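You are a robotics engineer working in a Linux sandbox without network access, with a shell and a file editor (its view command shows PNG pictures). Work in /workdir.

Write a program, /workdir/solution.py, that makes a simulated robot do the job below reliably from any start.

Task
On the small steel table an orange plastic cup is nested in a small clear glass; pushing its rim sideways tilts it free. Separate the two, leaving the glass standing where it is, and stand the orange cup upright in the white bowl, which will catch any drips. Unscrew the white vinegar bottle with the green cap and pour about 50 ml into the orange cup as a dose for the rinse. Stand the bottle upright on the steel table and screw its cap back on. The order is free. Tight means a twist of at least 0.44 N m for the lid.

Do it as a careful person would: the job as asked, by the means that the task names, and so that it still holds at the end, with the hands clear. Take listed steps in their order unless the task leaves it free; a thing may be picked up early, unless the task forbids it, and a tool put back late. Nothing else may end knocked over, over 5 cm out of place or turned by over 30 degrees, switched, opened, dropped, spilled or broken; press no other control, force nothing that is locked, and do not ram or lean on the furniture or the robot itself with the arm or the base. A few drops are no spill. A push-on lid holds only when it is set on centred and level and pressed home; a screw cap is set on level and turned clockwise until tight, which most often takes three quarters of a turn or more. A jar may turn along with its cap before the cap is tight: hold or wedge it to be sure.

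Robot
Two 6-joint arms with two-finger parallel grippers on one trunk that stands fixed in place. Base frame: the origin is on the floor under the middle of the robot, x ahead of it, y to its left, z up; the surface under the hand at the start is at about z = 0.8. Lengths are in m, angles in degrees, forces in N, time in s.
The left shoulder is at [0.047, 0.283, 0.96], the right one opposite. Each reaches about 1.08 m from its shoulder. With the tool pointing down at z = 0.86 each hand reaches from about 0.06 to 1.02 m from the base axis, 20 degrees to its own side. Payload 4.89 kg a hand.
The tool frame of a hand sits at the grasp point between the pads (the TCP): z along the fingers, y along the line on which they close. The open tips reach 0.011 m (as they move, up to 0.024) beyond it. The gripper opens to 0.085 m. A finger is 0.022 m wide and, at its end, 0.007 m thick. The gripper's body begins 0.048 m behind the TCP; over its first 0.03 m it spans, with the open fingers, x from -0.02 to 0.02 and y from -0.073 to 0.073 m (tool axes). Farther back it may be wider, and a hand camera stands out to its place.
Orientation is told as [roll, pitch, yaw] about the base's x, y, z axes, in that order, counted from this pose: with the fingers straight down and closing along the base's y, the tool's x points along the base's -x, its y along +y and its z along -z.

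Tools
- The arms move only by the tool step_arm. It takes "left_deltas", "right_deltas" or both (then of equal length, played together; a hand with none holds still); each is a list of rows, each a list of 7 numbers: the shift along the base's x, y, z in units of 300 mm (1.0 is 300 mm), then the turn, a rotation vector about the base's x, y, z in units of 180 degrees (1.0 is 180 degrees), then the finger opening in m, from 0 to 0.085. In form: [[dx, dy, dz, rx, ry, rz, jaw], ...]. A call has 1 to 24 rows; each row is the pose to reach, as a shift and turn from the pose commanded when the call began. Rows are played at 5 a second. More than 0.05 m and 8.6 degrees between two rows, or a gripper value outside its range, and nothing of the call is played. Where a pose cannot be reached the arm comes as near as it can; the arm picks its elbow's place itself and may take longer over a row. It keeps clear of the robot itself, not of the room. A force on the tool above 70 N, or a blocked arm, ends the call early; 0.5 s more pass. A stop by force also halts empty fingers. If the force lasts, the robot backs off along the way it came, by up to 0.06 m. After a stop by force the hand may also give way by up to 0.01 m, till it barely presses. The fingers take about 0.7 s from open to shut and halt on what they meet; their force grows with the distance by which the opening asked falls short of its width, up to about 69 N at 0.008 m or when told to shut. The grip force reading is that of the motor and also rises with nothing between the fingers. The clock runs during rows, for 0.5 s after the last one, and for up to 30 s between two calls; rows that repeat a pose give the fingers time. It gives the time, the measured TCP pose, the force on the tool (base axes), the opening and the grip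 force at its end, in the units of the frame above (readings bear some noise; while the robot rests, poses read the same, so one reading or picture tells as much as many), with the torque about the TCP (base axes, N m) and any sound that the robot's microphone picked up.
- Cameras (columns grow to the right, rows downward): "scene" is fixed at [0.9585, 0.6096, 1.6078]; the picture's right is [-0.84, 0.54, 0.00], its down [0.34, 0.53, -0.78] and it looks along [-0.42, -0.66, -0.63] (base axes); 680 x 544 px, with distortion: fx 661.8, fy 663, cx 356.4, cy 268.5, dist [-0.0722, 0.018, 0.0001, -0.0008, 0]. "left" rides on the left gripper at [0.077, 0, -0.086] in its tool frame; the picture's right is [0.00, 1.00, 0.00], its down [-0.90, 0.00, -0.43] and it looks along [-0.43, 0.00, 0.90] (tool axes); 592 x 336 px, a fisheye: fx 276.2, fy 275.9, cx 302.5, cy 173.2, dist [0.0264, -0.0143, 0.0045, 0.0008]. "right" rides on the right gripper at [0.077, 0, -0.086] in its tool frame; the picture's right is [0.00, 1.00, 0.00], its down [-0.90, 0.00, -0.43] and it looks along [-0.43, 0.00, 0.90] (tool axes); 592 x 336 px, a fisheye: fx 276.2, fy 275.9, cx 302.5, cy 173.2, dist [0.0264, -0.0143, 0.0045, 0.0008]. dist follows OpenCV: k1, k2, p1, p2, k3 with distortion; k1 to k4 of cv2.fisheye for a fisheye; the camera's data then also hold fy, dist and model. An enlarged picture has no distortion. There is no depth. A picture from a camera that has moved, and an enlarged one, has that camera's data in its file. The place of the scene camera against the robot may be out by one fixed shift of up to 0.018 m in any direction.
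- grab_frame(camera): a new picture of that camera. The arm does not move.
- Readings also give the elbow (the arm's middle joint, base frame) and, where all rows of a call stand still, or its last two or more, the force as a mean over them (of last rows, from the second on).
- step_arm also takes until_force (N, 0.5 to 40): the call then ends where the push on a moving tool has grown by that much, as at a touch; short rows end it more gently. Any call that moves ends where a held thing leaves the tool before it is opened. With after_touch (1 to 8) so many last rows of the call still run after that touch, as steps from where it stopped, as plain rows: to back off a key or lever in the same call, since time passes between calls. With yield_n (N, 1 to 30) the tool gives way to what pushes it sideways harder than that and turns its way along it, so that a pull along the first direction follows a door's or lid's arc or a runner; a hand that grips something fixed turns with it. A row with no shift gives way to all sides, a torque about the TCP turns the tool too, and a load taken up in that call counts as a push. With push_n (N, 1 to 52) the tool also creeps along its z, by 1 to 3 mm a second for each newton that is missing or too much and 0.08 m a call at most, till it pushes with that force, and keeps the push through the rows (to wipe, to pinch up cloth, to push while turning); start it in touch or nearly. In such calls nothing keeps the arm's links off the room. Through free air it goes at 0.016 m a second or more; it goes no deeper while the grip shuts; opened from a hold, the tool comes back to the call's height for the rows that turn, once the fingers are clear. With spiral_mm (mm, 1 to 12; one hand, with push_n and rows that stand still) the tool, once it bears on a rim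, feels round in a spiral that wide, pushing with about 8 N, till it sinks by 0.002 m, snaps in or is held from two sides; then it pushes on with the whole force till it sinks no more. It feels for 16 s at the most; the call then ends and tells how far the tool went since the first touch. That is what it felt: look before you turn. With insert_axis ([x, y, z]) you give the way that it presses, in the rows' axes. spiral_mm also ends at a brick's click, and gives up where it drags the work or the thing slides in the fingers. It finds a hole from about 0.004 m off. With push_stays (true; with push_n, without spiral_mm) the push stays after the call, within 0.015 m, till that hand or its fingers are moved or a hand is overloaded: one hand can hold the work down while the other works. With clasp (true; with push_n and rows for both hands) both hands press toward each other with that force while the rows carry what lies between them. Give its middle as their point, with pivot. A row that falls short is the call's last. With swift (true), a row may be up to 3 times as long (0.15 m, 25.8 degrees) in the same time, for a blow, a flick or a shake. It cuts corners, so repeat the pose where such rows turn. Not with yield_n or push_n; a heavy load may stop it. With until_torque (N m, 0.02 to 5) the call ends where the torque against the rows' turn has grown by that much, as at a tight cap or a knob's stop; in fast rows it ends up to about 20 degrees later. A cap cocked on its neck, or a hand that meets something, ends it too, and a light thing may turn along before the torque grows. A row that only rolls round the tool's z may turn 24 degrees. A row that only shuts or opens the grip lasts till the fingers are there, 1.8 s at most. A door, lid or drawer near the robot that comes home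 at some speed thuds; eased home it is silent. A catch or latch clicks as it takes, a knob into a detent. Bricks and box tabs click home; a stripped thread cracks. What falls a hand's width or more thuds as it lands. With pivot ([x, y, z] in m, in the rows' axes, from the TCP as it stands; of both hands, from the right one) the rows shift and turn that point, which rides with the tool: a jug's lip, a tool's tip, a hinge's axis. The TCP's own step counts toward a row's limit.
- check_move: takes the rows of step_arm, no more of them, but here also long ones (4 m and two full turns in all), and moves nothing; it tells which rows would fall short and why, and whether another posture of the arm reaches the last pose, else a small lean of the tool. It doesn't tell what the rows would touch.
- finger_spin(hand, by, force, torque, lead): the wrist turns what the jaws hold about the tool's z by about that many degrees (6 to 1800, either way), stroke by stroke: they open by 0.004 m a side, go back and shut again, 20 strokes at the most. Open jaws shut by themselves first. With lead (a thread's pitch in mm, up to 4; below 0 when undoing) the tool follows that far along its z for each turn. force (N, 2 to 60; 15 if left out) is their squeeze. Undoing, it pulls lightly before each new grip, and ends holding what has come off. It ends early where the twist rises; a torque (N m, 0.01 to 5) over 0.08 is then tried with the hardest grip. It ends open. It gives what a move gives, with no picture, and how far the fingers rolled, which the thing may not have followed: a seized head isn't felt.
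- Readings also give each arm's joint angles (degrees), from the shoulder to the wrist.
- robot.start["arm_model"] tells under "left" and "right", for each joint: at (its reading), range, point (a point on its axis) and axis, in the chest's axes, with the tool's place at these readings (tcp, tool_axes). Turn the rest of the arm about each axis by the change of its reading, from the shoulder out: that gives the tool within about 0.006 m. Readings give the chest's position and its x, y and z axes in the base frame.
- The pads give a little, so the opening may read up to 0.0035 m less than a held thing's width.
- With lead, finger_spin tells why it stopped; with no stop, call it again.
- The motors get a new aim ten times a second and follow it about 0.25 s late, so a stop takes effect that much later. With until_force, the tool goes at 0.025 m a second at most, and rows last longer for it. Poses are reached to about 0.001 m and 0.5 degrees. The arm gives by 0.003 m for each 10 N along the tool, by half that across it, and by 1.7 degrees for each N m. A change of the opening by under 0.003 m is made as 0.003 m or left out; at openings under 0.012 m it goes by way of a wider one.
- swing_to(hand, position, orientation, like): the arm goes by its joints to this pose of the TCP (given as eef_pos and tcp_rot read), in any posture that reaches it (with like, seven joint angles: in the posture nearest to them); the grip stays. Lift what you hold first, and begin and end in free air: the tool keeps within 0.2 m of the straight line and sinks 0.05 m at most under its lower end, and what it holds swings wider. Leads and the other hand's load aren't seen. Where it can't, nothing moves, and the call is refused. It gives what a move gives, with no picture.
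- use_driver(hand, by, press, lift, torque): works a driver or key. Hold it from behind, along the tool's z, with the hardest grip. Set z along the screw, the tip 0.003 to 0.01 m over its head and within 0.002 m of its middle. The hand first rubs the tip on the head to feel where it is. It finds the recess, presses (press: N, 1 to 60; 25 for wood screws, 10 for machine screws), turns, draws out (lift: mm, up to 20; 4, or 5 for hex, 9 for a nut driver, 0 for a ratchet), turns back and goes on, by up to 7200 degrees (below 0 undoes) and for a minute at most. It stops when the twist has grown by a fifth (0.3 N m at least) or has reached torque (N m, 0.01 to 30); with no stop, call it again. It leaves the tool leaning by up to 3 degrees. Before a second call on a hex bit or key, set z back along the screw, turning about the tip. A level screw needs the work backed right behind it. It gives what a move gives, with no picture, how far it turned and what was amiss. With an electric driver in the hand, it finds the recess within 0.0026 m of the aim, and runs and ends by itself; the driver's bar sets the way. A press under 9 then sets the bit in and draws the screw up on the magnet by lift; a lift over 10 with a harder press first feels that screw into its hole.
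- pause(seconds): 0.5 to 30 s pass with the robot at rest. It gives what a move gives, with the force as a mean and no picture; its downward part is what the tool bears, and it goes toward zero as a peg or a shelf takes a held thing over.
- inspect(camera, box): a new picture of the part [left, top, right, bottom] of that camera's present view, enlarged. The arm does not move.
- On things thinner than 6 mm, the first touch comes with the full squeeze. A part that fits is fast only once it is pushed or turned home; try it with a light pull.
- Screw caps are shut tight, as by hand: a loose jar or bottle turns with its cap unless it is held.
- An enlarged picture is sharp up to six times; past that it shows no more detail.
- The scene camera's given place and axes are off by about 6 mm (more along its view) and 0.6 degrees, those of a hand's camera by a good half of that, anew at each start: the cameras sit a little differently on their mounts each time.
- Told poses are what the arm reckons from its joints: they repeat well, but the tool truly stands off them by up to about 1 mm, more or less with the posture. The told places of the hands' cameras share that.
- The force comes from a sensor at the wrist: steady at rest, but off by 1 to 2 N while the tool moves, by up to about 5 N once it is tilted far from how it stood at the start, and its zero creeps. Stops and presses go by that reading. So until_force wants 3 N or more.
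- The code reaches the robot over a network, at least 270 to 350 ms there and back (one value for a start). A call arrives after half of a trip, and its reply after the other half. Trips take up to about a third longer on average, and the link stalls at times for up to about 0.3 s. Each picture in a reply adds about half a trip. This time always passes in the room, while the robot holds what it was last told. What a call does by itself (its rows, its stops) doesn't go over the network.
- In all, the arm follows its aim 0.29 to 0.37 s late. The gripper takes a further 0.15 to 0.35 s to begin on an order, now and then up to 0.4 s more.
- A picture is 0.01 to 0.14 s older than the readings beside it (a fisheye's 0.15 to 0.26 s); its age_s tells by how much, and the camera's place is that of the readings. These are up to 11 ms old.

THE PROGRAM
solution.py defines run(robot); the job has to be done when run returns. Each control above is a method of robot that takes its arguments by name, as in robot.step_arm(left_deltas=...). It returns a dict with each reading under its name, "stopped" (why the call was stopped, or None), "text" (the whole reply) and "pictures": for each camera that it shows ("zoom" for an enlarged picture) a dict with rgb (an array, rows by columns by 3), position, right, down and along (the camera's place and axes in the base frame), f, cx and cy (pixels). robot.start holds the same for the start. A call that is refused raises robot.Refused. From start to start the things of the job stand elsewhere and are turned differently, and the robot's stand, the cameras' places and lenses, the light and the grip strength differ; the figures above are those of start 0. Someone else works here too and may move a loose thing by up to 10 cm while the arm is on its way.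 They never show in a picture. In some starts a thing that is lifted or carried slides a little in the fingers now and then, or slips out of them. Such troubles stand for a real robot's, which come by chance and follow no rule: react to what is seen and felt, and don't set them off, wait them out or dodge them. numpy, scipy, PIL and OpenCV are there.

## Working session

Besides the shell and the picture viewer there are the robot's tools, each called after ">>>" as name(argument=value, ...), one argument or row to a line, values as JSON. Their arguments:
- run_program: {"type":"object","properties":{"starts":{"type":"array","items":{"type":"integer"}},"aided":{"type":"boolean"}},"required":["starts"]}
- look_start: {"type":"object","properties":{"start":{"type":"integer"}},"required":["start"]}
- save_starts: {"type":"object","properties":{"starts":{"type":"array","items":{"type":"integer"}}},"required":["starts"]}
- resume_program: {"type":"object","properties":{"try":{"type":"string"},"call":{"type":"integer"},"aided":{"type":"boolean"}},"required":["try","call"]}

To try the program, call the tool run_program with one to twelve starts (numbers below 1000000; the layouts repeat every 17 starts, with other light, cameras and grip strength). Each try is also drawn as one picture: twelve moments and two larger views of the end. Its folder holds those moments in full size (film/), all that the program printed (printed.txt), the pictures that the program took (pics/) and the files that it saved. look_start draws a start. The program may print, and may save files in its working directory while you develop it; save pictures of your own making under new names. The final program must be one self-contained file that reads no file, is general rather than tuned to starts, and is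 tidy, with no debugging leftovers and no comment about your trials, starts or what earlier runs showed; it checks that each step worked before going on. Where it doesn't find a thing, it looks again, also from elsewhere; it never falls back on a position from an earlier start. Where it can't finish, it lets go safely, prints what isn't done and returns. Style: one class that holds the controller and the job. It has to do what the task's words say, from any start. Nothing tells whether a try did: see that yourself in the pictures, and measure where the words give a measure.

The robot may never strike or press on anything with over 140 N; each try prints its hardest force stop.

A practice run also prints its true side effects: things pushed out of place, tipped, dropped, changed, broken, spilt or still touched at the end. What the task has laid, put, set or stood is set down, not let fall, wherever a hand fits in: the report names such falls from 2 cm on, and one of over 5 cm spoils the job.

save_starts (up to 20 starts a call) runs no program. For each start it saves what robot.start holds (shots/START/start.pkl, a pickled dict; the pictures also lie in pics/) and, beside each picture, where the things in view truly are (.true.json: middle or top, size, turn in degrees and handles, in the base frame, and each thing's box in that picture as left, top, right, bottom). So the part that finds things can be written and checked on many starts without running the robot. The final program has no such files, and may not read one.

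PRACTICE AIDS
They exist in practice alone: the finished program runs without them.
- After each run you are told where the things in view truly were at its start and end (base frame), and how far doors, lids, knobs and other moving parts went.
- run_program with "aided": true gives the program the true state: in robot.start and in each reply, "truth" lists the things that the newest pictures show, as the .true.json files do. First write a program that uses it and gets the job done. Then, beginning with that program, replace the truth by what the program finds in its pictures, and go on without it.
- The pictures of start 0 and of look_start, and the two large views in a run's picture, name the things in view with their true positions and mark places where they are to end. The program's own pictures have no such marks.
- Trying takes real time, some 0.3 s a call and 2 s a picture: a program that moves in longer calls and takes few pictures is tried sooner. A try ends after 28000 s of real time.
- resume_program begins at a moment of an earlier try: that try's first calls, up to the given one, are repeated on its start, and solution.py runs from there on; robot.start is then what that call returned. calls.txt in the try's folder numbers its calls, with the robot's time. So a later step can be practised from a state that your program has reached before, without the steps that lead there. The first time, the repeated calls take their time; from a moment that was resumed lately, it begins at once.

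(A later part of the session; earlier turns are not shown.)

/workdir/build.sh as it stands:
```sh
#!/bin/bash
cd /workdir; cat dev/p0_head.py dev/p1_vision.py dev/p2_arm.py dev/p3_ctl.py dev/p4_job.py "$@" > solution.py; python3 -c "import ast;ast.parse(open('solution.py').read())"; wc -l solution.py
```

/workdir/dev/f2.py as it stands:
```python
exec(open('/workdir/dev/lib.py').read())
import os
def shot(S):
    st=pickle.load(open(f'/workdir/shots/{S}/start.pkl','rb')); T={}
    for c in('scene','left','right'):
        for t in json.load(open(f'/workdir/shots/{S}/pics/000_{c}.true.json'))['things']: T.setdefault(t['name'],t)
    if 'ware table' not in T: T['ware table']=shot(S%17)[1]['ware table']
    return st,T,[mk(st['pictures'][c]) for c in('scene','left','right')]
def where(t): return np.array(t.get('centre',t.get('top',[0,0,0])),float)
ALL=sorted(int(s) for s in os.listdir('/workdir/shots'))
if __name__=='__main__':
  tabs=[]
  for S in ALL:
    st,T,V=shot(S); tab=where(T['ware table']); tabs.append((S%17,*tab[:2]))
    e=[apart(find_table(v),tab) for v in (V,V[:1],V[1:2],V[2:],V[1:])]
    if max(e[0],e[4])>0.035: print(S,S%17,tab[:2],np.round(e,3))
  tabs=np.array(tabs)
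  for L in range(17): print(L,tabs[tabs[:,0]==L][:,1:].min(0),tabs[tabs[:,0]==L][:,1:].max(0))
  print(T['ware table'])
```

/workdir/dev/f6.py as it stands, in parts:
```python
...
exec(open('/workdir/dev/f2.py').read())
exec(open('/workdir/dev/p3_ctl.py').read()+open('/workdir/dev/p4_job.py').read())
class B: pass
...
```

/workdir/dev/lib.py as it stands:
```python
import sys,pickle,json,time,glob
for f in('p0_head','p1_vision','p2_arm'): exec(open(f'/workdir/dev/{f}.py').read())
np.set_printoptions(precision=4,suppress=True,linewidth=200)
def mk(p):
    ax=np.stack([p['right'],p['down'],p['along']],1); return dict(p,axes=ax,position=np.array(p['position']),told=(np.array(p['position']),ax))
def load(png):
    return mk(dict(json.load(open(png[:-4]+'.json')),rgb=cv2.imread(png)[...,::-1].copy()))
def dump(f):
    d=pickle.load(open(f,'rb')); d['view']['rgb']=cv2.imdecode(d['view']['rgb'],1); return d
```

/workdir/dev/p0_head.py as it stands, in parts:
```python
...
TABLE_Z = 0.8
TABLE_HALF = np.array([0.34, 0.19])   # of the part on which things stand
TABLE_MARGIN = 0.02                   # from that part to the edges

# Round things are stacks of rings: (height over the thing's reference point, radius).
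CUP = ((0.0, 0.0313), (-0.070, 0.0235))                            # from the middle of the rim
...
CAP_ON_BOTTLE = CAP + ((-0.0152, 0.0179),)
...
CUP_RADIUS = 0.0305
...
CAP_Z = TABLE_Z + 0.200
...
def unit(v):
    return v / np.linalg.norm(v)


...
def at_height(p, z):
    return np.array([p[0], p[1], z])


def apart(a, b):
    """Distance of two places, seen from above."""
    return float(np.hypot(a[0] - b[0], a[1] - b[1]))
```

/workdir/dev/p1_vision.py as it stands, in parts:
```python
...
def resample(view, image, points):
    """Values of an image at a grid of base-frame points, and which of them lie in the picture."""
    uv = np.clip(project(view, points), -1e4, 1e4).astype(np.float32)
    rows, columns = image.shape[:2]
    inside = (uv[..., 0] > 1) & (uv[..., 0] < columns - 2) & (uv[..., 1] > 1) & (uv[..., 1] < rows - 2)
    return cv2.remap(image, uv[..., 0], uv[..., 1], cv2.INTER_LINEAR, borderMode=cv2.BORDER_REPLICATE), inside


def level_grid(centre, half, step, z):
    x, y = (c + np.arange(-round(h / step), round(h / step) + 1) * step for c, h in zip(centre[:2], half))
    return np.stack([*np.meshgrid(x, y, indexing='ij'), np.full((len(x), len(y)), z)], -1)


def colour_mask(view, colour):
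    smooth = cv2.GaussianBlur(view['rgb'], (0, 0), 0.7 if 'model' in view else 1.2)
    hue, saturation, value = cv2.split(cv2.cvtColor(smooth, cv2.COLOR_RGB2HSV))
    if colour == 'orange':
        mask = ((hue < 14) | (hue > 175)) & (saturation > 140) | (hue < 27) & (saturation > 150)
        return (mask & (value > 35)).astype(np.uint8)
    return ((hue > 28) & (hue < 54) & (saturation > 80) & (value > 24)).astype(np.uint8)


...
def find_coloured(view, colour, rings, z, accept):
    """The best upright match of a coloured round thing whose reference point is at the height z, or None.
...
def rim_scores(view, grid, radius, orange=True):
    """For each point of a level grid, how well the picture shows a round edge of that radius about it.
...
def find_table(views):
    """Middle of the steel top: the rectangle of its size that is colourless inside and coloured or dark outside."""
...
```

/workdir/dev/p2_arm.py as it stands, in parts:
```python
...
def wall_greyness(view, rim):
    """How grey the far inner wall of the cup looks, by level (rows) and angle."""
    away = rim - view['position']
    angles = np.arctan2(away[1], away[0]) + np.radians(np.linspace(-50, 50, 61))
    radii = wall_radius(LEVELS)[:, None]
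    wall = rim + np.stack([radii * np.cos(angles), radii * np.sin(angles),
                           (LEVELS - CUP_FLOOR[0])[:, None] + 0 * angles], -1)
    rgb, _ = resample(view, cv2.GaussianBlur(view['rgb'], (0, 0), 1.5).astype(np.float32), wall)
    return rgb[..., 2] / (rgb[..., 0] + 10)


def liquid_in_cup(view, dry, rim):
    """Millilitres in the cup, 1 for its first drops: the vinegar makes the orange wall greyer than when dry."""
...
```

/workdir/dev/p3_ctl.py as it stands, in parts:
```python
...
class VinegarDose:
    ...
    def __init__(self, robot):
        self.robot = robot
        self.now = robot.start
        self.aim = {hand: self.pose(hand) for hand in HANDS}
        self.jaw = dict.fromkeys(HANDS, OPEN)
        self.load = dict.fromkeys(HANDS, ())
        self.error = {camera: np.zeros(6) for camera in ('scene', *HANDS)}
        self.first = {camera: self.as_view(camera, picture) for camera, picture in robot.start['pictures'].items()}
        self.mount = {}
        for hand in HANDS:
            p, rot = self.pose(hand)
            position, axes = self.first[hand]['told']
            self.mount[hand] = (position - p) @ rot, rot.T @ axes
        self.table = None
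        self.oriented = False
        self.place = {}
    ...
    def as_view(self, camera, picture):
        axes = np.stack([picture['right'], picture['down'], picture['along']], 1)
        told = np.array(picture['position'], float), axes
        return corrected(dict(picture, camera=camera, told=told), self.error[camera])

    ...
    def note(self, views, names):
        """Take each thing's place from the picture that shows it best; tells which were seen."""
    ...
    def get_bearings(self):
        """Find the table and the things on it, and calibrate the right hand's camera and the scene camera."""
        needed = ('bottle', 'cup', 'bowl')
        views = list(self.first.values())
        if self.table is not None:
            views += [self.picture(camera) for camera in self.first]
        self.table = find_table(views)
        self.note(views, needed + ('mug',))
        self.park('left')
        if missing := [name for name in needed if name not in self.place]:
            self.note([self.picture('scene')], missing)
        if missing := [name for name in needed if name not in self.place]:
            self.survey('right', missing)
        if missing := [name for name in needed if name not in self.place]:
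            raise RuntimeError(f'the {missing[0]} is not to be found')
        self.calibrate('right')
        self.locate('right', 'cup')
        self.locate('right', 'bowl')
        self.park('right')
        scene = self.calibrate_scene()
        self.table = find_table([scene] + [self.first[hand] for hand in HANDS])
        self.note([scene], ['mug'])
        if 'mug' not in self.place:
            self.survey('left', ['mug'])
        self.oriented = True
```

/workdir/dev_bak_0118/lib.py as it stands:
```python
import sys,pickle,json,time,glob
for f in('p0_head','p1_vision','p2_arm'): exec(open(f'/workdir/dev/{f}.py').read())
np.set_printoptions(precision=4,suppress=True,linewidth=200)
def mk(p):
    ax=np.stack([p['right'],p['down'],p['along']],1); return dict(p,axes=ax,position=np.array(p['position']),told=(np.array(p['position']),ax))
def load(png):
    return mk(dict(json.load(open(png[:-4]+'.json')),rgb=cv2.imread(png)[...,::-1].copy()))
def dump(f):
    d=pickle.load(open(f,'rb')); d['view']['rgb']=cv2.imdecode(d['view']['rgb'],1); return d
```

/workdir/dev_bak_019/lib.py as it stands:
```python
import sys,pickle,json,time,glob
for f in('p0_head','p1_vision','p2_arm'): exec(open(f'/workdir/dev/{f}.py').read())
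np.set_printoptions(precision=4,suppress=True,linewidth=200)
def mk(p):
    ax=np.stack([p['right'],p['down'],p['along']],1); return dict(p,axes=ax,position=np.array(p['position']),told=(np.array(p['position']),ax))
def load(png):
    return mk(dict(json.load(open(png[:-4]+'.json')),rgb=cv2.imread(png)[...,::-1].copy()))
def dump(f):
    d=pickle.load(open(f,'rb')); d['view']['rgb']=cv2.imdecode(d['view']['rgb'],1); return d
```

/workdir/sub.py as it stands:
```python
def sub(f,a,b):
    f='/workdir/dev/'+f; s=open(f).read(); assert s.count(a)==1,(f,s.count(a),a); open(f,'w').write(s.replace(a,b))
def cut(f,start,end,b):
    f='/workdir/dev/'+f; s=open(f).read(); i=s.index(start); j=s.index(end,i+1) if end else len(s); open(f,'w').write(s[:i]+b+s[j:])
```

```bash
cd /workdir && sed -n '140,$p' runs/038_start1039/printed.txt | grep -v "  hold bottle\| t [0-9.]* tilt" | cut -c1-165 | grep -v "^ *|$" | head -120 | awk 'NR<=200' | grep -v "see .* none" ; python3 - <<'EOF'
import cv2,numpy as np,glob,pickle
exec(open('/workdir/dev/lib.py').read())
g=sorted(glob.glob('/workdir/runs/038_start1039/d*_gauge.pkl'))
z=sorted(glob.glob('/workdir/runs/038_start1039/pics/*_zoom.png'))
print(len(z),[f[-14:-10] for f in g])
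EOF
```

```text
[174 311 r1004]   !! slid bottle [-3.3 -0.5 -1.6] tilt 4
[176 316 r1023]     see cup right 0.015 [ 0.5931 -0.1685  0.874 ] sc 0.62 dz 0.0 err [ 0.1 -0.5]
[180 324 r1081]  !! raised RuntimeError('the cup has been moved')
pour: the cup has been moved
[180 324 r1081] !! recover
[184 334 r1162]   see cup scene None [ 0.593 -0.169  0.874] sc 0.79 dz 0.0 err [ 0. -1.]
[185 334 r1167] !! after {'bottle': ([0.603, -0.05, 0.926], 4, 185), 'cup': ([0.593, -0.168, 0.839], 0, 185), 'cap': ([0.521, -0.025, 0.811], 180, 185)}
[185 334 r1167] return_bottle
[188 344 r1202]  grip_anew
[189 347 r1213]     stop: stopped in row 13 (left hand): the force on the tool changed by as much as was asked; the commanded  | heard: None
[194 356 r1239] pour
[194 356 r1239]  bring_bottle
[195 356 r1243]     see cup scene None [ 0.593 -0.169  0.874] sc 0.80 dz 0.0 err [ 0. -1.]
[195 356 r1243]   lift_bottle
[202 370 r1301]     see cup right 0.015 [ 0.5931 -0.1689  0.874 ] sc 0.66 dz 0.0 err [ 0.1 -0.9]
[211 382 r1428]  !! raised RuntimeError('the cup has been moved')
pour: the cup has been moved
[211 382 r1428] !! recover
[215 392 r1510]   see cup scene None [ 0.593 -0.169  0.874] sc 0.79 dz 0.0 err [ 0. -1.]
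[216 392 r1516] !! after {'bottle': ([0.597, -0.048, 0.928], 0, 216), 'cup': ([0.593, -0.168, 0.839], 0, 216), 'cap': ([0.521, -0.025, 0.811], 180, 216)}
[216 392 r1516] return_bottle
[219 402 r1553]  grip_anew
[220 406 r1565]     stop: stopped in row 14 (left hand): the force on the tool changed by as much as was asked; the commanded  | heard: None
[225 415 r1590] fetch_cap
[228 420 r1617]    see cap right None [ 0.5211 -0.0257  0.811 ] sc 0.74 dz -9.3 err [ 0.1 -0.7]
[230 423 r1630]    see cap right 0.02 [ 0.5211 -0.0248  0.811 ] sc 0.98 dz -1.8 err [0.1 0.2]
[232 426 r1641]    see cap right 0.02 [ 0.5213 -0.0249  0.811 ] sc 0.98 dz -1.3 err [0.3 0.1]
[234 429 r1656]    see cap right 0.02 [ 0.5213 -0.025   0.811 ] sc 0.97 dz -1.3 err [0.3 0. ]
[237 434 r1676]    hold cap [0. 0. 0.] w 0.0353 [-0.   0.  12.3] [ 0.     0.002 -1.   ] tilt 0.0 err [ 0.3 -0.1 -0.3] true tilt 179 true in tool [-0.   0.3 12. ]
[237 434 r1676] seat_cap
[237 434 r1676]  line_up_cap
[239 439 r1703]     hold cap [0. 0. 0.] w 0.0353 [-0.   0.  12.3] [ 0.     0.002 -1.   ] tilt 0.1 err [-0.5 -0.4  0.2] true tilt 179 true in tool [-0.7  0.1 12.5]
[240 439 r1708]     see bottle right 0.02 [ 0.3635 -0.1137  0.985 ] sc 0.69 dz 0.1 err [ 0.5 -0.7]
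[242 442 r1722]     hold cap [-0.8  0.   1.3] w 0.0353 [-0.9  0.  13.6] [ 0.     0.002 -1.   ] tilt 0.1 err [ 0.8  0.4 -1. ] true tilt 179 true in tool [ 0.1 -0.1 12
[243 442 r1727]     see bottle right 0.02 [ 0.3637 -0.1138  0.985 ] sc 0.70 dz -0.1 err [ 0.7 -0.8]
[245 445 r1739]     hold cap [-0.1  0.   0.7] w 0.0353 [-1.   0.  14.4] [ 0.     0.002 -1.   ] tilt 0.1 err [ 1.1  0.1 -1.8] true tilt 179 true in tool [ 0.1  0.3 12
[246 445 r1744]     see bottle right 0.02 [ 0.3633 -0.1136  0.985 ] sc 0.70 dz -0.1 err [ 0.3 -0.6]
[248 448 r1756]     hold cap [0. 0. 0.] w 0.0353 [-1.   0.  14.4] [ 0.     0.002 -1.   ] tilt 0.1 err [ 0.9  0.1 -1.8] true tilt 179 true in tool [-0.1  0.3 12.6]
[249 448 r1761]     see bottle right 0.02 [ 0.3635 -0.1135  0.985 ] sc 0.70 dz 0.1 err [ 0.5 -0.5]
[252 455 r1783]    stop: stopped in row 9 (right hand): the force on the tool changed by as much as was asked; the commanded  | heard: None
[253 472 r1863]     step_arm {'time': 472.5, 'the right tool went since the first touch': [0.0008, -0.0001, 0.0]} [0.3639, -0.1139, 1.0313] 0.0353 [0.364, -0.114, 1.
[254 475 r1873]  line_up_cap
[256 476 r1882]     hold cap [-0.3  0.  -2. ] w 0.0353 [-1.2  0.  12.4] [ 0.     0.002 -1.   ] tilt 0.2 err [ 1.2  0.4 -1.8] true tilt 179 true in tool [ 0.   0.  10
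[257 476 r1886]     see bottle right 0.02 [ 0.3636 -0.1137  0.985 ] sc 0.69 dz 0.5 err [ 0.6 -0.7]
[259 480 r1897]     hold cap [ 0.3  0.  -0. ] w 0.0353 [-0.9  0.  12.4] [ 0.     0.002 -1.   ] tilt 0.2 err [ 0.8  0.1 -1.3] true tilt 179 true in tool [-0.2  0.2 11
[260 480 r1900]     see bottle right 0.02 [ 0.3634 -0.1138  0.985 ] sc 0.69 dz -0.1 err [ 0.4 -0.8]
[262 482 r1911]     hold cap [0. 0. 0.] w 0.0353 [-0.9  0.  12.4] [ 0.     0.002 -1.   ] tilt 0.2 err [ 0.5  0.1 -1.3] true tilt 179 true in tool [-0.4  0.1 11.1]
[263 482 r1916]     see bottle right 0.02 [ 0.3637 -0.1137  0.985 ] sc 0.70 dz -0.1 err [ 0.7 -0.7]
[265 485 r1926]     hold cap [-0.2  0.  -0.1] w 0.0353 [-1.1  0.  12.3] [ 0.     0.002 -1.   ] tilt 0.2 err [ 0.4  0.5 -1.3] true tilt 179 true in tool [-0.6 -0.3 11
[266 485 r1929]     see bottle right 0.02 [ 0.3637 -0.1138  0.985 ] sc 0.69 dz -0.0 err [ 0.7 -0.8]
[269 492 r1954]    stop: stopped in row 9 (right hand): the force on the tool changed by as much as was asked; the commanded  | heard: None
[270 510 r2085]     step_arm {'time': 510.0, 'the right tool went since the first touch': [-0.0054, -0.0042, 0.0]} [0.3575, -0.1179, 1.0302] 0.0353 [0.358, -0.118, 1
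[271 512 r2103]  lay_cap
[272 512 r2108]     see cup scene None [ 0.593 -0.169  0.874] sc 0.77 dz 0.0 err [ 0. -1.]
[275 520 r2160]     hold cap [0. 0. 0.] w 0.0353 [-1.1  0.  12.3] [ 0.     0.002 -1.   ] tilt 0.5 err [ 0.4 -0.1 -1.2] true tilt 179 true in tool [-0.8  0.1 11.1]
[277 525 r2181]     stop: stopped in row 7 (right hand): the force on the tool changed by as much as was asked; the commanded  | heard: None
[280 529 r2206]     see cap right 0.02 [0.4895 0.0525 0.811 ] sc 0.91 dz -2.4 err [-0.5 -0.5]
[280 529 r2206]  locate right bottle
[282 533 r2226]     see bottle right 0.02 [ 0.3631 -0.1139  0.985 ] sc 0.67 dz -0.5 err [ 0.1 -0.9]
[282 533 r2226]  !! raised RuntimeError('the cap does not sit down on the neck')
seat cap: the cap does not sit down on the neck
[282 533 r2226] !! recover
[284 536 r2239]   see cup scene None [ 0.593 -0.169  0.874] sc 0.77 dz 0.0 err [ 0. -1.]
[285 536 r2245] !! after {'bottle': ([0.363, -0.113, 0.904], 0, 285), 'cup': ([0.593, -0.168, 0.839], 0, 285), 'cap': ([0.49, 0.053, 0.811], 180, 285)}
[285 536 r2245] fetch_cap
[287 540 r2263]    see cap right 0.02 [0.4898 0.0526 0.811 ] sc 0.95 dz -2.3 err [-0.2 -0.4]
[289 542 r2276]    see cap right 0.02 [0.4895 0.0525 0.811 ] sc 0.82 dz -1.7 err [-0.5 -0.5]
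[291 546 r2292]    see cap right 0.02 [0.4898 0.0524 0.811 ] sc 0.61 dz -1.2 err [-0.2 -0.6]
[294 551 r2315]    hold cap [0. 0. 0.] w 0.0353 [-0.1  0.  13. ] [-0.002  0.003 -1.   ] tilt 0.0 err [-0.3 -0.1 -0. ] true tilt 179 true in tool [-0.4  0.1 13. ]
[294 551 r2315] seat_cap
[294 551 r2315]  line_up_cap
[296 556 r2339]     hold cap [0. 0. 0.] w 0.0353 [-0.1  0.  13. ] [-0.002  0.003 -1.   ] tilt 0.2 err [ 0.2 -0.5  0.2] true tilt 179 true in tool [-0.   0.5 13.2]
[297 556 r2343]     see bottle right 0.02 [ 0.3634 -0.1139  0.985 ] sc 0.71 dz 0.3 err [ 0.4 -0.9]
[299 559 r2357]     hold cap [0. 0. 0.] w 0.0353 [-0.1  0.  13. ] [-0.002  0.003 -1.   ] tilt 0.2 err [ 0.4  0.4 -0.2] true tilt 179 true in tool [ 0.5 -0.2 12.8]
[300 559 r2362]     see bottle right 0.02 [ 0.3637 -0.1137  0.985 ] sc 0.70 dz 0.1 err [ 0.7 -0.7]
[303 566 r2386]    stop: stopped in row 8 (right hand): the force on the tool changed by as much as was asked; the commanded  | heard: None
[304 584 r2469]     step_arm {'time': 584.0, 'the right tool went since the first touch': [-0.0001, 0.0008, 0.0]} [0.3637, -0.1124, 1.0319] 0.0353 [0.364, -0.112, 1.
[305 586 r2477]  line_up_cap
[307 588 r2486]     hold cap [0. 0. 0.] w 0.0353 [-0.1  0.  13. ] [-0.002  0.003 -1.   ] tilt 0.2 err [0.1 0.1 0.2] true tilt 179 true in tool [ 0.1 -0.  13.2]
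[308 588 r2490]     see bottle right 0.02 [ 0.3635 -0.1137  0.985 ] sc 0.70 dz 0.2 err [ 0.5 -0.7]
[310 591 r2502]     hold cap [0. 0. 0.] w 0.0350 [-0.1  0.  13. ] [-0.002  0.003 -1.   ] tilt 0.2 err [ 0.5  0.1 -0. ] true tilt 179 true in tool [ 0.4  0.1 13. ]
[311 591 r2506]     see bottle right 0.02 [ 0.3635 -0.1134  0.985 ] sc 0.69 dz 0.2 err [ 0.5 -0.4]
[314 598 r2528]    stop: stopped in row 8 (right hand): the force on the tool changed by as much as was asked; the commanded  | heard: None
[315 616 r2611]     step_arm {'time': 615.7, 'the right tool went since the first touch': [-0.0064, 0.001, 0.0]} [0.3575, -0.1126, 1.0321] 0.035 [0.357, -0.113, 1.01
[316 618 r2620]  lay_cap
[317 618 r2623]     see cup scene None [ 0.593 -0.169  0.874] sc 0.79 dz 0.0 err [ 0. -1.]
[320 626 r2658]     hold cap [0. 0. 0.] w 0.0350 [-0.1  0.  13. ] [-0.002  0.003 -1.   ] tilt 0.3 err [ 0.4  0.1 -0.1] true tilt 179 true in tool [ 0.4 -0.1 12.9]
[322 630 r2676]     stop: stopped in row 7 (right hand): the force on the tool changed by as much as was asked; the commanded  | heard: None
[325 635 r2694]     see cap right 0.02 [0.4903 0.0539 0.811 ] sc 0.95 dz -2.2 err [ 0.3 -0.1]
[325 635 r2694]  locate right bottle
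[327 638 r2709]     see bottle right 0.02 [ 0.3632 -0.114   0.985 ] sc 0.67 dz -0.3 err [ 0.2 -1. ]
[327 638 r2709]  !! raised RuntimeError('the cap does not sit down on the neck')
seat cap: the cap does not sit down on the neck
[327 638 r2709] !! recover
[329 641 r2720]   see cup scene None [ 0.593 -0.169  0.874] sc 0.78 dz 0.0 err [ 0. -1.]
[330 641 r2723] !! after {'bottle': ([0.363, -0.113, 0.904], 0, 330), 'cup': ([0.593, -0.168, 0.839], 0, 330), 'cap': ([0.49, 0.054, 0.811], 180, 330)}
[330 641 r2723] fetch_cap
[332 646 r2738]    see cap right 0.02 [0.4902 0.054  0.811 ] sc 0.86 dz -2.5 err [ 0.2 -0. ]
[334 648 r2749]    see cap right 0.02 [0.4901 0.0537 0.811 ] sc 0.80 dz -1.8 err [ 0.1 -0.3]
[336 652 r2762]    see cap right 0.02 [0.4903 0.0535 0.811 ] sc 0.62 dz -1.2 err [ 0.3 -0.5]
[339 657 r2783]    hold cap [0. 0. 0.] w 0.0357 [-0.  -0.  12.3] [ 0.     0.003 -1.   ] tilt 0.0 err [-0.8 -0.3 -0.1] true tilt 180 true in tool [-0.8  0.3 12.2]
[339 657 r2783] seat_cap
[339 657 r2783]  line_up_cap
[341 662 r2804]     hold cap [0. 0. 0.] w 0.0357 [-0.  -0.  12.3] [ 0.     0.003 -1.   ] tilt 0.4 err [ 0.1  0.3 -0.3] true tilt 180 true in tool [ 0.2 -0.3 12. ]
[342 662 r2808]     see bottle right 0.02 [ 0.3634 -0.1137  0.985 ] sc 0.70 dz -0.1 err [ 0.4 -0.7]
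[344 665 r2820]     hold cap [0. 0. 0.] w 0.0357 [-0.  -0.  12.3] [ 0.     0.003 -1.   ] tilt 0.4 err [ 0.1 -0.6 -0.6] true tilt 180 true in tool [-0.1  0.6 11.7]
[345 665 r2825]     see bottle right 0.02 [ 0.3637 -0.1136  0.985 ] sc 0.69 dz 0.1 err [ 0.7 -0.6]
[348 672 r2848]    stop: stopped in row 8 (right hand): the force on the tool changed by as much as was asked; the commanded  | heard: None
[349 690 r2934]     step_arm {'time': 689.9, 'the right tool went since the first touch': [-0.0002, 0.0009, 0.0]} [0.3642, -0.1126, 1.0313] 0.0357 [0.364, -0.112, 1.
[350 692 r2943]  line_up_cap
[352 694 r2953]     hold cap [0. 0. 0.] w 0.0357 [-0.   0.  12.3] [ 0.     0.003 -1.   ] tilt 0.4 err [ 0.3 -0.2 -0.6] true tilt 179 true in tool [ 0.2  0.3 11.7]
[353 694 r2956]     see bottle right 0.02 [ 0.3635 -0.1137  0.985 ] sc 0.69 dz 0.5 err [ 0.5 -0.7]
[355 697 r2969]     hold cap [-0.4  0.   0.1] w 0.0357 [-0.4  0.  12.4] [ 0.     0.003 -1.   ] tilt 0.4 err [0.6 0.  0.1] true tilt 179 true in tool [ 0.1  0.2 12.5]
[356 697 r2972]     see bottle right 0.02 [ 0.3638 -0.1137  0.985 ] sc 0.69 dz 0.0 err [ 0.8 -0.7]
[359 704 r2995]    stop: stopped in row 8 (right hand): the force on the tool changed by as much as was asked; the commanded  | heard: None
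[360 722 r3079]     step_arm {'time': 721.5, 'the right tool went since the first touch': [0.0008, 0.0062, 0.0001]} [0.3644, -0.1066, 1.0313] 0.0357 [0.364, -0.107, 
[361 724 r3089]  lay_cap
[362 724 r3092]     see cup scene None [ 0.593 -0.167  0.874] sc 0.77 dz 0.0 err [0. 1.]
[365 731 r3125]     hold cap [0. 0. 0.] w 0.0357 [-0.4  0.  12.4] [ 0.     0.003 -1.   ] tilt 0.2 err [ 0.4 -0.4 -0.2] true tilt 180 true in tool [-0.   0.4 12.2]
146 ['d095', 'd098', 'd100', 'd102', 'd105', 'd107', 'd109', 'd112', 'd114', 'd116', 'd119', 'd121', 'd123', 'd126', 'd128', 'd130', 'd133', 'd135', 'd137', 'd206', 'd209']
```

```bash
cd /workdir && ls runs/038_start1109/pics | head -20 | tr '\n' ' '; ls runs/038_start1039/pics | grep png | sed -n 1,200p | tr '\n' ' ' | sed 's/.png//g' | cut -c1-1500; python3 - <<'EOF'
exec(open('/workdir/dev/lib.py').read())
a=sorted(glob.glob('/workdir/runs/038_start1109/pics/*_zoom.png'))[:2]
ims=[cv2.imread('/workdir/runs/038_start1109/pics/000_right.png')]+[cv2.imread(f) for f in a]
for n in('d095','d135','d137'):
    ims.append(dump(f'/workdir/runs/038_start1039/{n}_gauge.pkl')['view']['rgb'][...,::-1])
ims=[cv2.resize(np.ascontiguousarray(i),(400,320)) for i in ims]
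cv2.imwrite('/workdir/m.png',np.vstack([np.hstack(ims[i:i+3]) for i in(0,3)]))
EOF
```

```text
000_left.json 000_left.png 000_right.json 000_right.png 000_scene.json 000_scene.png 004_zoom.json 004_zoom.png 005_zoom.json 005_zoom.png 006_scene.json 006_scene.png 008_zoom.json 008_zoom.png 009_zoom.json 009_zoom.png 010_scene.json 010_scene.png 012_zoom.json 012_zoom.png 000_left 000_right 000_scene 004_zoom 006_zoom 009_zoom 011_zoom 014_zoom 016_zoom 019_zoom 023_scene 026_zoom 028_zoom 031_zoom 033_zoom 036_zoom 040_zoom 043_zoom 045_zoom 048_zoom 053_scene 054_zoom 055_scene 057_zoom 058_zoom 062_zoom 066_zoom 067_scene 077_zoom 079_zoom 082_zoom 086_zoom 093_zoom 094_scene 101_scene 102_scene 105_scene 106_zoom 108_zoom 110_zoom 113_zoom 115_zoom 117_zoom 118_zoom 120_zoom 122_zoom 125_zoom 126_zoom 128_zoom 130_zoom 132_zoom 133_zoom 135_zoom 137_zoom 140_zoom 141_zoom 143_zoom 145_zoom 147_zoom 148_zoom 150_zoom 152_zoom 155_zoom 156_zoom 158_zoom 160_zoom 162_zoom 163_zoom 165_zoom 170_scene 171_scene 173_zoom 182_scene 183_zoom 185_zoom 187_scene 188_scene 189_zoom 196_scene 197_zoom 199_zoom 201_zoom 203_zoom 206_zoom 208_zoom 212_scene 213_scene 215_zoom 224_scene 225_zoom 227_zoom 229_zoom 231_zoom 233_zoom 236_zoom 237_zoom 239_zoom 241_zoom 245_scene 246_scene 248_zoom 258_zoom 259_zoom 261_zoom 263_zoom 265_zoom 268_zoom 271_zoom 272_zoom 274_zoom 275_zoom 277_zoom 278_zoom 280_zoom 281_zoom 289_zoom 290_zoom 292_zoom 293_zoom 295_zoom 296_zoom 298_zoom 299_zoom 306_scene 309_zoom 314_zoom 316_zoom 318_scene 319_scene 321_zoom 323_zoom 325_zoom 328_zoom 330_zoom 331_zoom 333_zoom 334_zoom 342_zoom 343_zoom 345_zoom 346_zoom 353_scene 356_zoom 361_zoom 363_zoom 365_scene 366_scene 368_zoom 370_zoom 372_zoom 375_zoom 377_zoom 378_zoom 380_zoom 381_zoom 389_zoom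 390_zoom 392_zoom 393_zoom 399_scene 402_zoom 407_zoom 409_zoom 411_s
```

View /workdir/m.png

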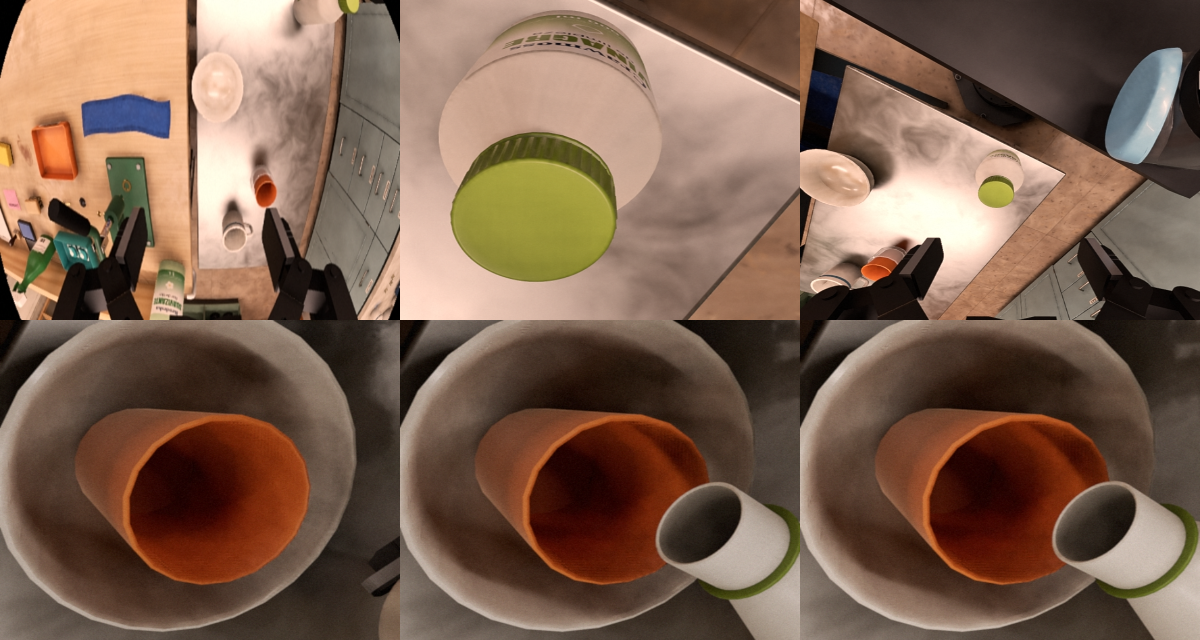

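```bash
cd /workdir; ls -d runs/*/ | wc -l; grep -H "left the tool\|slipped out" runs/*/printed.txt | grep -v "!!\|stop:" | cut -c1-150; echo; grep -H "!! slid" runs/*/printed.txt | awk '{print $1, $5,$6,$7,$8,$9,$10,$11,$12}' | sed 's/runs.//; s/.printed.txt:\[/ /' | grep -v bottle | head -40; sed -n '/lay_cap/,/recover/p' runs/038_start1039/printed.txt | head -5 | cut -c1-200; sed -n 72,82p runs/038_start1039/calls.txt
```

```text
147
runs/016_start0/printed.txt:[72 165 r387]   raised RuntimeError('the right arm was stopped: stopped in row 8 (right hand): the held thing left the too
runs/016_start0/printed.txt:[72 165 r387]  raised RuntimeError('the right arm was stopped: stopped in row 8 (right hand): the held thing left the tool
runs/016_start0/printed.txt:CRASH RuntimeError('the right arm was stopped: stopped in row 8 (right hand): the held thing left the tool; the commanded 
runs/020_start100/printed.txt:lay cap: the right arm was stopped: stopped in row 5 (right hand): the held thing left the tool; the commanded pose is n
runs/026_start201/printed.txt:return bottle: the left arm was stopped: stopped in row 2 (left hand): the held thing left the tool; the commanded pose 
runs/026_start201/printed.txt:return bottle: the left arm was stopped: stopped in row 4 (left hand): the held thing left the tool; the commanded pose 
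runs/027_start210/printed.txt:pour: the bottle has slipped out of the fingers
runs/030_start306/printed.txt:pour: the left arm was stopped: stopped in row 5 (left hand): the held thing left the tool; the commanded pose is now th
runs/038_start1039/printed.txt:lay cap: the right arm was stopped: stopped in row 20 (right hand): the held thing left the tool; the commanded pose is
runs/038_start1039/printed.txt:seat cap: the right arm was stopped: stopped in row 20 (right hand): the held thing left the tool; the commanded pose i

019_start33 194 slid cap [ 0. 0.6 -3. ] tilt
020_start108 67 slid cap [-0.4 0.2 -4.3] tilt 0 
020_start108 199 slid cap [-0.1 0.9 -3.2] tilt 1 
020_start31 215 slid cap [ 0.1 -0.7 -4.9] tilt 1
021_start113 35 slid cup [ 0.3 -1.8 -2.2] tilt 2
024_start127 48 slid cup [-0.2 2.2 -1.2] tilt 3 
024_start128 43 slid cup [-0.5 -2. -1.7] tilt 2 
025_start125 88 slid cap [ 0.5 -0.2 -3.6] tilt 0
025_start130 216 slid cap [ 0.4 -0.6 -5.2] tilt 0
027_start209 34 slid cup [ 0.1 -2.6 -2.8] tilt 4
028_start113 35 slid cup [ 0.6 -1.5 -1.5] tilt 3
038_start1039 386 slid cap [-0.3 -0.1 11.6] tilt 179 
038_start1085 183 slid cap [ 0.4 0.6 -5.1] tilt 1
038_start1116 35 slid cup [ 1.4 1.4 -1.9] tilt 4
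[73 169 r467] lay_cap
[74 169 r471]    see cup scene None [ 0.593 -0.169  0.874] sc 0.78 dz 0.0 err [ 0. -1.]
[75 175 r485]  !! stop: stopped in row 20 (right hand): the held thing left the tool; the commanded pose is now the measured | heard: None
[75 175 r485]  !! raised RuntimeError('the right arm was stopped: stopped in row 20 (right hand): the held thing left the tool; the commanded pose is now the measured one')
lay cap: the right arm was stopped: stopped in row 20 (right hand): the held thing left the tool; the commanded pose is now the measured one
72 168.6 s step_arm
73 168.9 s inspect
74 169.4 s grab_frame
75 175.2 s step_arm
76 177.5 s pause
77 179.0 s step_arm
78 180.8 s step_arm
79 183.6 s step_arm
80 183.9 s grab_frame
81 184.5 s grab_frame
82 189.7 s step_arm
```

```bash
cd /workdir && cat > dev/f8.py <<'EOF'
__name__='x'
exec(open('/workdir/dev/f2.py').read())
# which estimator of the cast best explains the cap's and the cup's colour?
R=[]
for S in ALL:
    st,T,V=shot(S); tab=where(T['ware table']); T0=shot(S%17)[1]
    b=where(T.get('cleaning vinegar bottle',T0.get('cleaning vinegar bottle')))
    for k,v in enumerate(V):
        s=find_coloured(v,'green',CAP_ON_BOTTLE,CAP_Z,lambda p:apart(p,b)<0.04)
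        if not s: continue
        g=level_grid(s['place'],(0.008,0.008),0.002,CAP_Z+0.011); c,ins=resample(v,v['rgb'].astype(np.float32),g)
        if not ins.all(): continue
        c=np.median(c.reshape(-1,3),0)
        g=level_grid(tab,TABLE_HALF-0.02,0.005,TABLE_Z); rgb,ins=resample(v,v['rgb'].astype(np.float32),g)
        r=[S,k,np.log(c[0]/c[1]),c[1]]
        for lo,hi in((60,235),(60,130),(130,200),(150,240)):
            m=ins&(rgb.max(-1)>lo)&(rgb.max(-1)<hi); l=np.log(rgb[m]+1) if m.sum()>30 else np.full((1,3),np.nan)
            r+=[np.median(l[:,0]-l[:,1]),np.median(l[:,2]-l[:,1])]
        R.append(r)
R=np.array(R); print(len(R),'cap r/g sd',R[:,2].std(),np.percentile(R[:,2],[0,50,100]))
for k in range(4):
    x=R[:,4+2*k]; ok=np.isfinite(x); a=np.polyfit(x[ok],R[ok,2],1); print(k,ok.sum(),'median r/g,b/g',np.nanmedian(R[:,4+2*k:6+2*k],0),'slope',a,'resid',(R[ok,2]-np.polyval(a,x[ok])).std(),'unit slope resid',(R[ok,2]-x[ok]).std(),np.percentile(R[ok,2]-x[ok],[0,1,50,99,100]))
EOF
python3 dev/f8.py
```

```text
405 cap r/g sd 0.03703261404227738 [-0.2313 -0.0905  0.1974]
0 405 median r/g,b/g [ 0.0337 -0.0308] slope [ 0.8283 -0.1168] resid 0.024560749647337312 unit slope resid 0.02522390155697091 [-0.1824 -0.174  -0.1216 -0.0814  0.1771]
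1 405 median r/g,b/g [ 0.071  -0.0764] slope [ 0.7557 -0.1433] resid 0.023236603886056167 unit slope resid 0.025037433124731313 [-0.21   -0.2063 -0.161  -0.1077  0.1349]
2 405 median r/g,b/g [ 0.0325 -0.0318] slope [ 0.8733 -0.1183] resid 0.02241644127387519 unit slope resid 0.02282100399841771 [-0.1775 -0.1641 -0.122  -0.0814  0.1739]
3 405 median r/g,b/g [ 0.0208 -0.0189] slope [ 0.9597 -0.1098] resid 0.022099179907059837 unit slope resid 0.022134326507479405 [-0.1729 -0.152  -0.1108 -0.0735  0.1813]
```

```bash
cd /workdir && python3 - <<'EOF'
from sub import *
sub('p1_vision.py',"""def colour_mask(view, colour):
    smooth = cv2.GaussianBlur(view['rgb'], (0, 0), 0.7 if 'model' in view else 1.2)
    hue, saturation, value = cv2.split(cv2.cvtColor(smooth, cv2.COLOR_RGB2HSV))
""",'''def white_balance(view, table):
    """Gains for red, green and blue that undo a camera's colour cast, from the bright parts of the steel top."""
    rgb, inside = resample(view, view['rgb'].astype(np.float32), level_grid(table, TABLE_HALF, 0.005, TABLE_Z))
    steel = rgb[inside & (rgb[..., 1] > 130) & (rgb.max(-1) < 240)]
    return STEEL_COLOUR / np.median(steel / steel[:, 1:2], axis=0) if len(steel) > 100 else np.ones(3)


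def balanced(view, blur):
    """A picture's colours, smoothed and without the camera's cast."""
    return cv2.transform(cv2.GaussianBlur(view['rgb'], (0, 0), blur), np.diag(view['gain']))


def colour_mask(view, colour):
    smooth = balanced(view, 0.7 if 'model' in view else 1.2)
    hue, saturation, value = cv2.split(cv2.cvtColor(smooth, cv2.COLOR_RGB2HSV))
''')
sub('p2_arm.py',"cv2.GaussianBlur(view['rgb'], (0, 0), 1.5).astype(np.float32)","balanced(view, 1.5).astype(np.float32)")
sub('p0_head.py',"TABLE_MARGIN = 0.02                   # from that part to the edges\n","TABLE_MARGIN = 0.02                   # from that part to the edges\nSTEEL_COLOUR = np.array([1.025, 1.0, 0.975])\n")
sub('p3_ctl.py',"""        self.first = {camera""","""        self.gain = {camera: np.ones(3) for camera in self.error}
        self.first = {camera""")
sub('p3_ctl.py',"dict(picture, camera=camera, told=told)","dict(picture, camera=camera, told=told, gain=self.gain[camera])")
sub('p3_ctl.py',"""        self.table = find_table(views)
        self.note(views""","""        self.table = find_table(views)
        for camera, view in self.first.items():
            self.gain[camera] = view['gain'] = white_balance(view, self.table)
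        self.note(views""")
sub('lib.py',"return dict(p,axes=ax,","return dict(p,gain=np.ones(3),axes=ax,")
EOF
cat > dev/f9.py <<'EOF'
exec(open('/workdir/dev/lib.py').read())
def gains(d):
    V={c:load(f'{d}/pics/000_{c}.png') for c in('scene','left','right')}; t=find_table(list(V.values()))
    return {c:white_balance(v,t) for c,v in V.items()}
def still(view,before,rim):
    grid = level_grid(rim, (0.05, 0.05), 0.001, rim[2])
    now, then = (resample(picture, colour_mask(picture, 'orange'), grid)[0] for picture in (view, before))
    from_middle = np.linalg.norm(grid - rim, axis=-1)
    beyond = (from_middle > CUP_RADIUS + 0.003) & ((grid - rim) @ at_height(unit(rim - view['position']), 0) > -0.005)
    return now[from_middle < CUP_RADIUS].mean(), (now > then)[beyond].mean()
if __name__=='__main__':
  for d in sorted(glob.glob('runs/02[3-8]_*')+glob.glob('runs/038_*')):
    F=sorted(glob.glob(d+'/d*_gauge.pkl'))
    if len(F)<5: continue
    g=gains(d)['right']; D=[dump(f) for f in F]; out=[]
    for gain in(np.ones(3),g):
        r=[];first=None
        for x in D:
            v=dict(x['view'],gain=gain); rim=x['place']['cup']
            if first is None or np.linalg.norm(first['position']-v['position'])>0.002:
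                first=v; dry=wall_greyness(v,rim) if x['ml']==0 else None
            r.append((*still(v,first,rim),liquid_in_cup(v,dry,rim) if dry is not None else -1))
        r=np.array(r); out+=[r[:,0].min(),r[:,1].max(),r[-1,2]]
    print(d[5:],g.round(2),np.round(out,3))
EOF
python3 dev/f9.py
```

```text
023_start110 [1.01 1.   0.99] [ 0.561  0.005 49.383  0.561  0.005 49.383]
023_start112 [1.01 1.   1.03] [ 0.596  0.001 48.418  0.592  0.001 48.418]
023_start116 [1.02 1.   0.97] [ 0.509  0.    55.274  0.512  0.    55.274]
023_start117 [1.1  1.   0.96] [ 0.527  0.001 54.777  0.535  0.003 54.777]
023_start118 [0.98 1.   1.04] [ 0.569  0.001 50.84   0.553  0.001 50.84 ]
023_start119 [1.   1.   1.01] [ 0.476  0.004 53.292  0.476  0.004 53.292]
023_start120 [1.05 1.   0.95] [ 0.527  0.    49.868  0.536  0.    49.868]
023_start121 [1.   1.   0.96] [ 0.551  0.003 51.817  0.553  0.004 51.817]
023_start122 [1.05 1.   0.94] [ 0.505  0.002 49.868  0.509  0.002 49.868]
023_start123 [1.02 1.   0.98] [ 0.537  0.003 52.308  0.542  0.004 52.308]
023_start124 [1.01 1.   1.01] [ 0.331  0.002 51.328  0.33   0.002 51.328]
023_start20 [1.02 1.   0.96] [ 0.505  0.002 49.868  0.508  0.003 49.868]
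024_start125 [1.02 1.   0.98] [ 0.501  0.    54.281  0.505  0.    54.281]
024_start127 [0.99 1.   1.02] [ 0.559  0.002 51.328  0.553  0.002 51.328]
024_start128 [0.99 1.   1.01] [ 0.507  0.002 51.328  0.506  0.002 51.328]
024_start130 [0.99 1.   1.01] [ 0.588  0.    49.383  0.586  0.    49.383]
025_start125 [1.02 1.   0.98] [ 0.526  0.001 51.328  0.527  0.001 51.328]
025_start126 [1.01 1.   1.  ] [ 0.608  0.012 49.868  0.61   0.013 49.868]
025_start128 [0.99 1.   1.01] [ 0.29   0.    51.817  0.289  0.    51.817]
025_start129 [1.05 1.   0.97] [ 0.519  0.002 53.292  0.525  0.003 53.292]
025_start130 [0.99 1.   1.01] [ 0.585  0.    50.84   0.584  0.    50.84 ]
027_start201 [1.07 1.   0.97] [ 0.466  0.    50.84   0.473  0.    50.84 ]
027_start207 [1.03 1.   0.98] [ 0.462  0.001 50.84   0.465  0.001 50.84 ]
027_start209 [0.96 1.   1.03] [ 0.301  0.002 55.773  0.297  0.001 55.773]
028_start113 [1.02 1.   0.98] [ 0.501  0.001 51.817  0.504  0.001 51.817]
028_start205 [1.02 1.   0.97] [ 0.544  0.    51.328  0.547  0.    51.328]
028_start210 [1.   1.   0.98] [ 0.501  0.001 51.817  0.501  0.001 51.817]
038_start1029 [0.97 1.   1.02] [ 0.321  0.    49.868  0.318  0.    49.868]
038_start1039 [0.95 1.   1.04] [0.77  0.025 0.    0.758 0.009 0.   ]
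038_start1073 [0.98 1.   1.02] [ 0.287  0.002 51.817  0.283  0.002 51.328]
038_start1085 [1.06 1.   0.95] [ 0.517  0.    51.328  0.527  0.    51.328]
038_start1090 [0.97 1.   1.02] [ 0.284  0.004 57.276  0.266  0.001 57.276]
038_start1107 [1.04 1.   0.95] [ 0.292  0.    49.868  0.3    0.    49.383]
038_start1116 [1.05 1.   0.95] [ 0.488  0.019 54.281  0.504  0.048 54.281]
038_start1125 [0.99 1.   0.96] [ 0.482  0.002 51.817  0.485  0.002 51.328]
038_start1126 [1.   1.   0.98] [ 0.528  0.003 50.84   0.532  0.004 50.84 ]
038_start1136 [1.09 1.   0.92] [ 0.495  0.    54.281  0.508  0.    54.281]
038_start917344 [1.   1.   1.01] [ 0.442  0.    51.328  0.442  0.    51.328]
```

```bash
cd /workdir && cat > dev/f10.py <<'EOF'
__name__='x'
exec(open('/workdir/dev/f9.py').read())
for d in sorted(glob.glob('runs/02[3-8]_*')+glob.glob('runs/038_*')):
    F=sorted(glob.glob(d+'/d*_gauge.pkl'))
    if len(F)<5: continue
    g=gains(d)['right']; r=[]
    for f in F[::2]+F[-3:]:
        x=dump(f); v=dict(x['view'],gain=g); rim=x['place']['cup']
        grid=level_grid(rim,(0.07,0.07),0.0006,rim[2]); sc=rim_scores(v,grid,CUP_RADIUS); off=np.linalg.norm(grid-rim,axis=-1)
        r.append((sc[off<0.003].max(),sc[off>0.006].max()))
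    r=np.array(r); print(d[5:],r[:,0].min().round(2),r[:,0].max().round(2),r[:,1].max().round(2),(r[:,0]/r[:,1]).min().round(2),end=' | ')
EOF
python3 dev/f10.py
```

```text
023_start110 0.54 0.72 0.37 1.7 | 023_start112 0.62 0.74 0.42 1.56 | 023_start116 0.52 0.77 0.37 1.46 | 023_start117 0.51 0.78 0.44 1.27 | 023_start118 0.55 0.73 0.4 1.41 | 023_start119 0.49 0.71 0.31 1.78 | 023_start120 0.52 0.75 0.33 1.65 | 023_start121 0.56 0.75 0.39 1.66 | 023_start122 0.48 0.77 0.39 1.42 | 023_start123 0.57 0.77 0.49 1.2 | 023_start124 0.38 0.69 0.4 1.01 | 023_start20 0.48 0.77 0.35 1.61 | 024_start125 0.39 0.68 0.4 1.06 | 024_start127 0.54 0.73 0.36 1.73 | 024_start128 0.56 0.75 0.35 1.72 | 024_start130 0.49 0.69 0.35 1.42 | 025_start125 0.42 0.69 0.37 1.2 | 025_start126 0.48 0.68 0.31 1.64 | 025_start128 0.39 0.77 0.41 1.4 | 025_start129 0.54 0.76 0.47 1.23 | 025_start130 0.51 0.71 0.36 1.45 | 027_start201 0.54 0.78 0.35 1.58 | 027_start207 0.48 0.75 0.34 1.47 | 027_start209 0.38 0.7 0.45 0.92 | 028_start113 0.49 0.66 0.32 1.69 | 028_start205 0.54 0.77 0.36 1.53 | 028_start210 0.46 0.65 0.35 1.42 | 038_start1029 0.42 0.75 0.39 1.5 | 038_start1039 0.57 0.7 0.39 1.61 | 038_start1073 0.45 0.76 0.36 1.28 | 038_start1085 0.54 0.77 0.33 1.75 | 038_start1090 0.41 0.69 0.3 1.4 | 038_start1107 0.43 0.74 0.37 1.2 | 038_start1116 0.42 0.67 0.32 1.39 | 038_start1125 0.48 0.75 0.34 1.63 | 038_start1126 0.53 0.75 0.45 1.21 | 038_start1136 0.54 0.78 0.34 1.75 | 038_start917344 0.51 0.72 0.35 1.67 | 
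```

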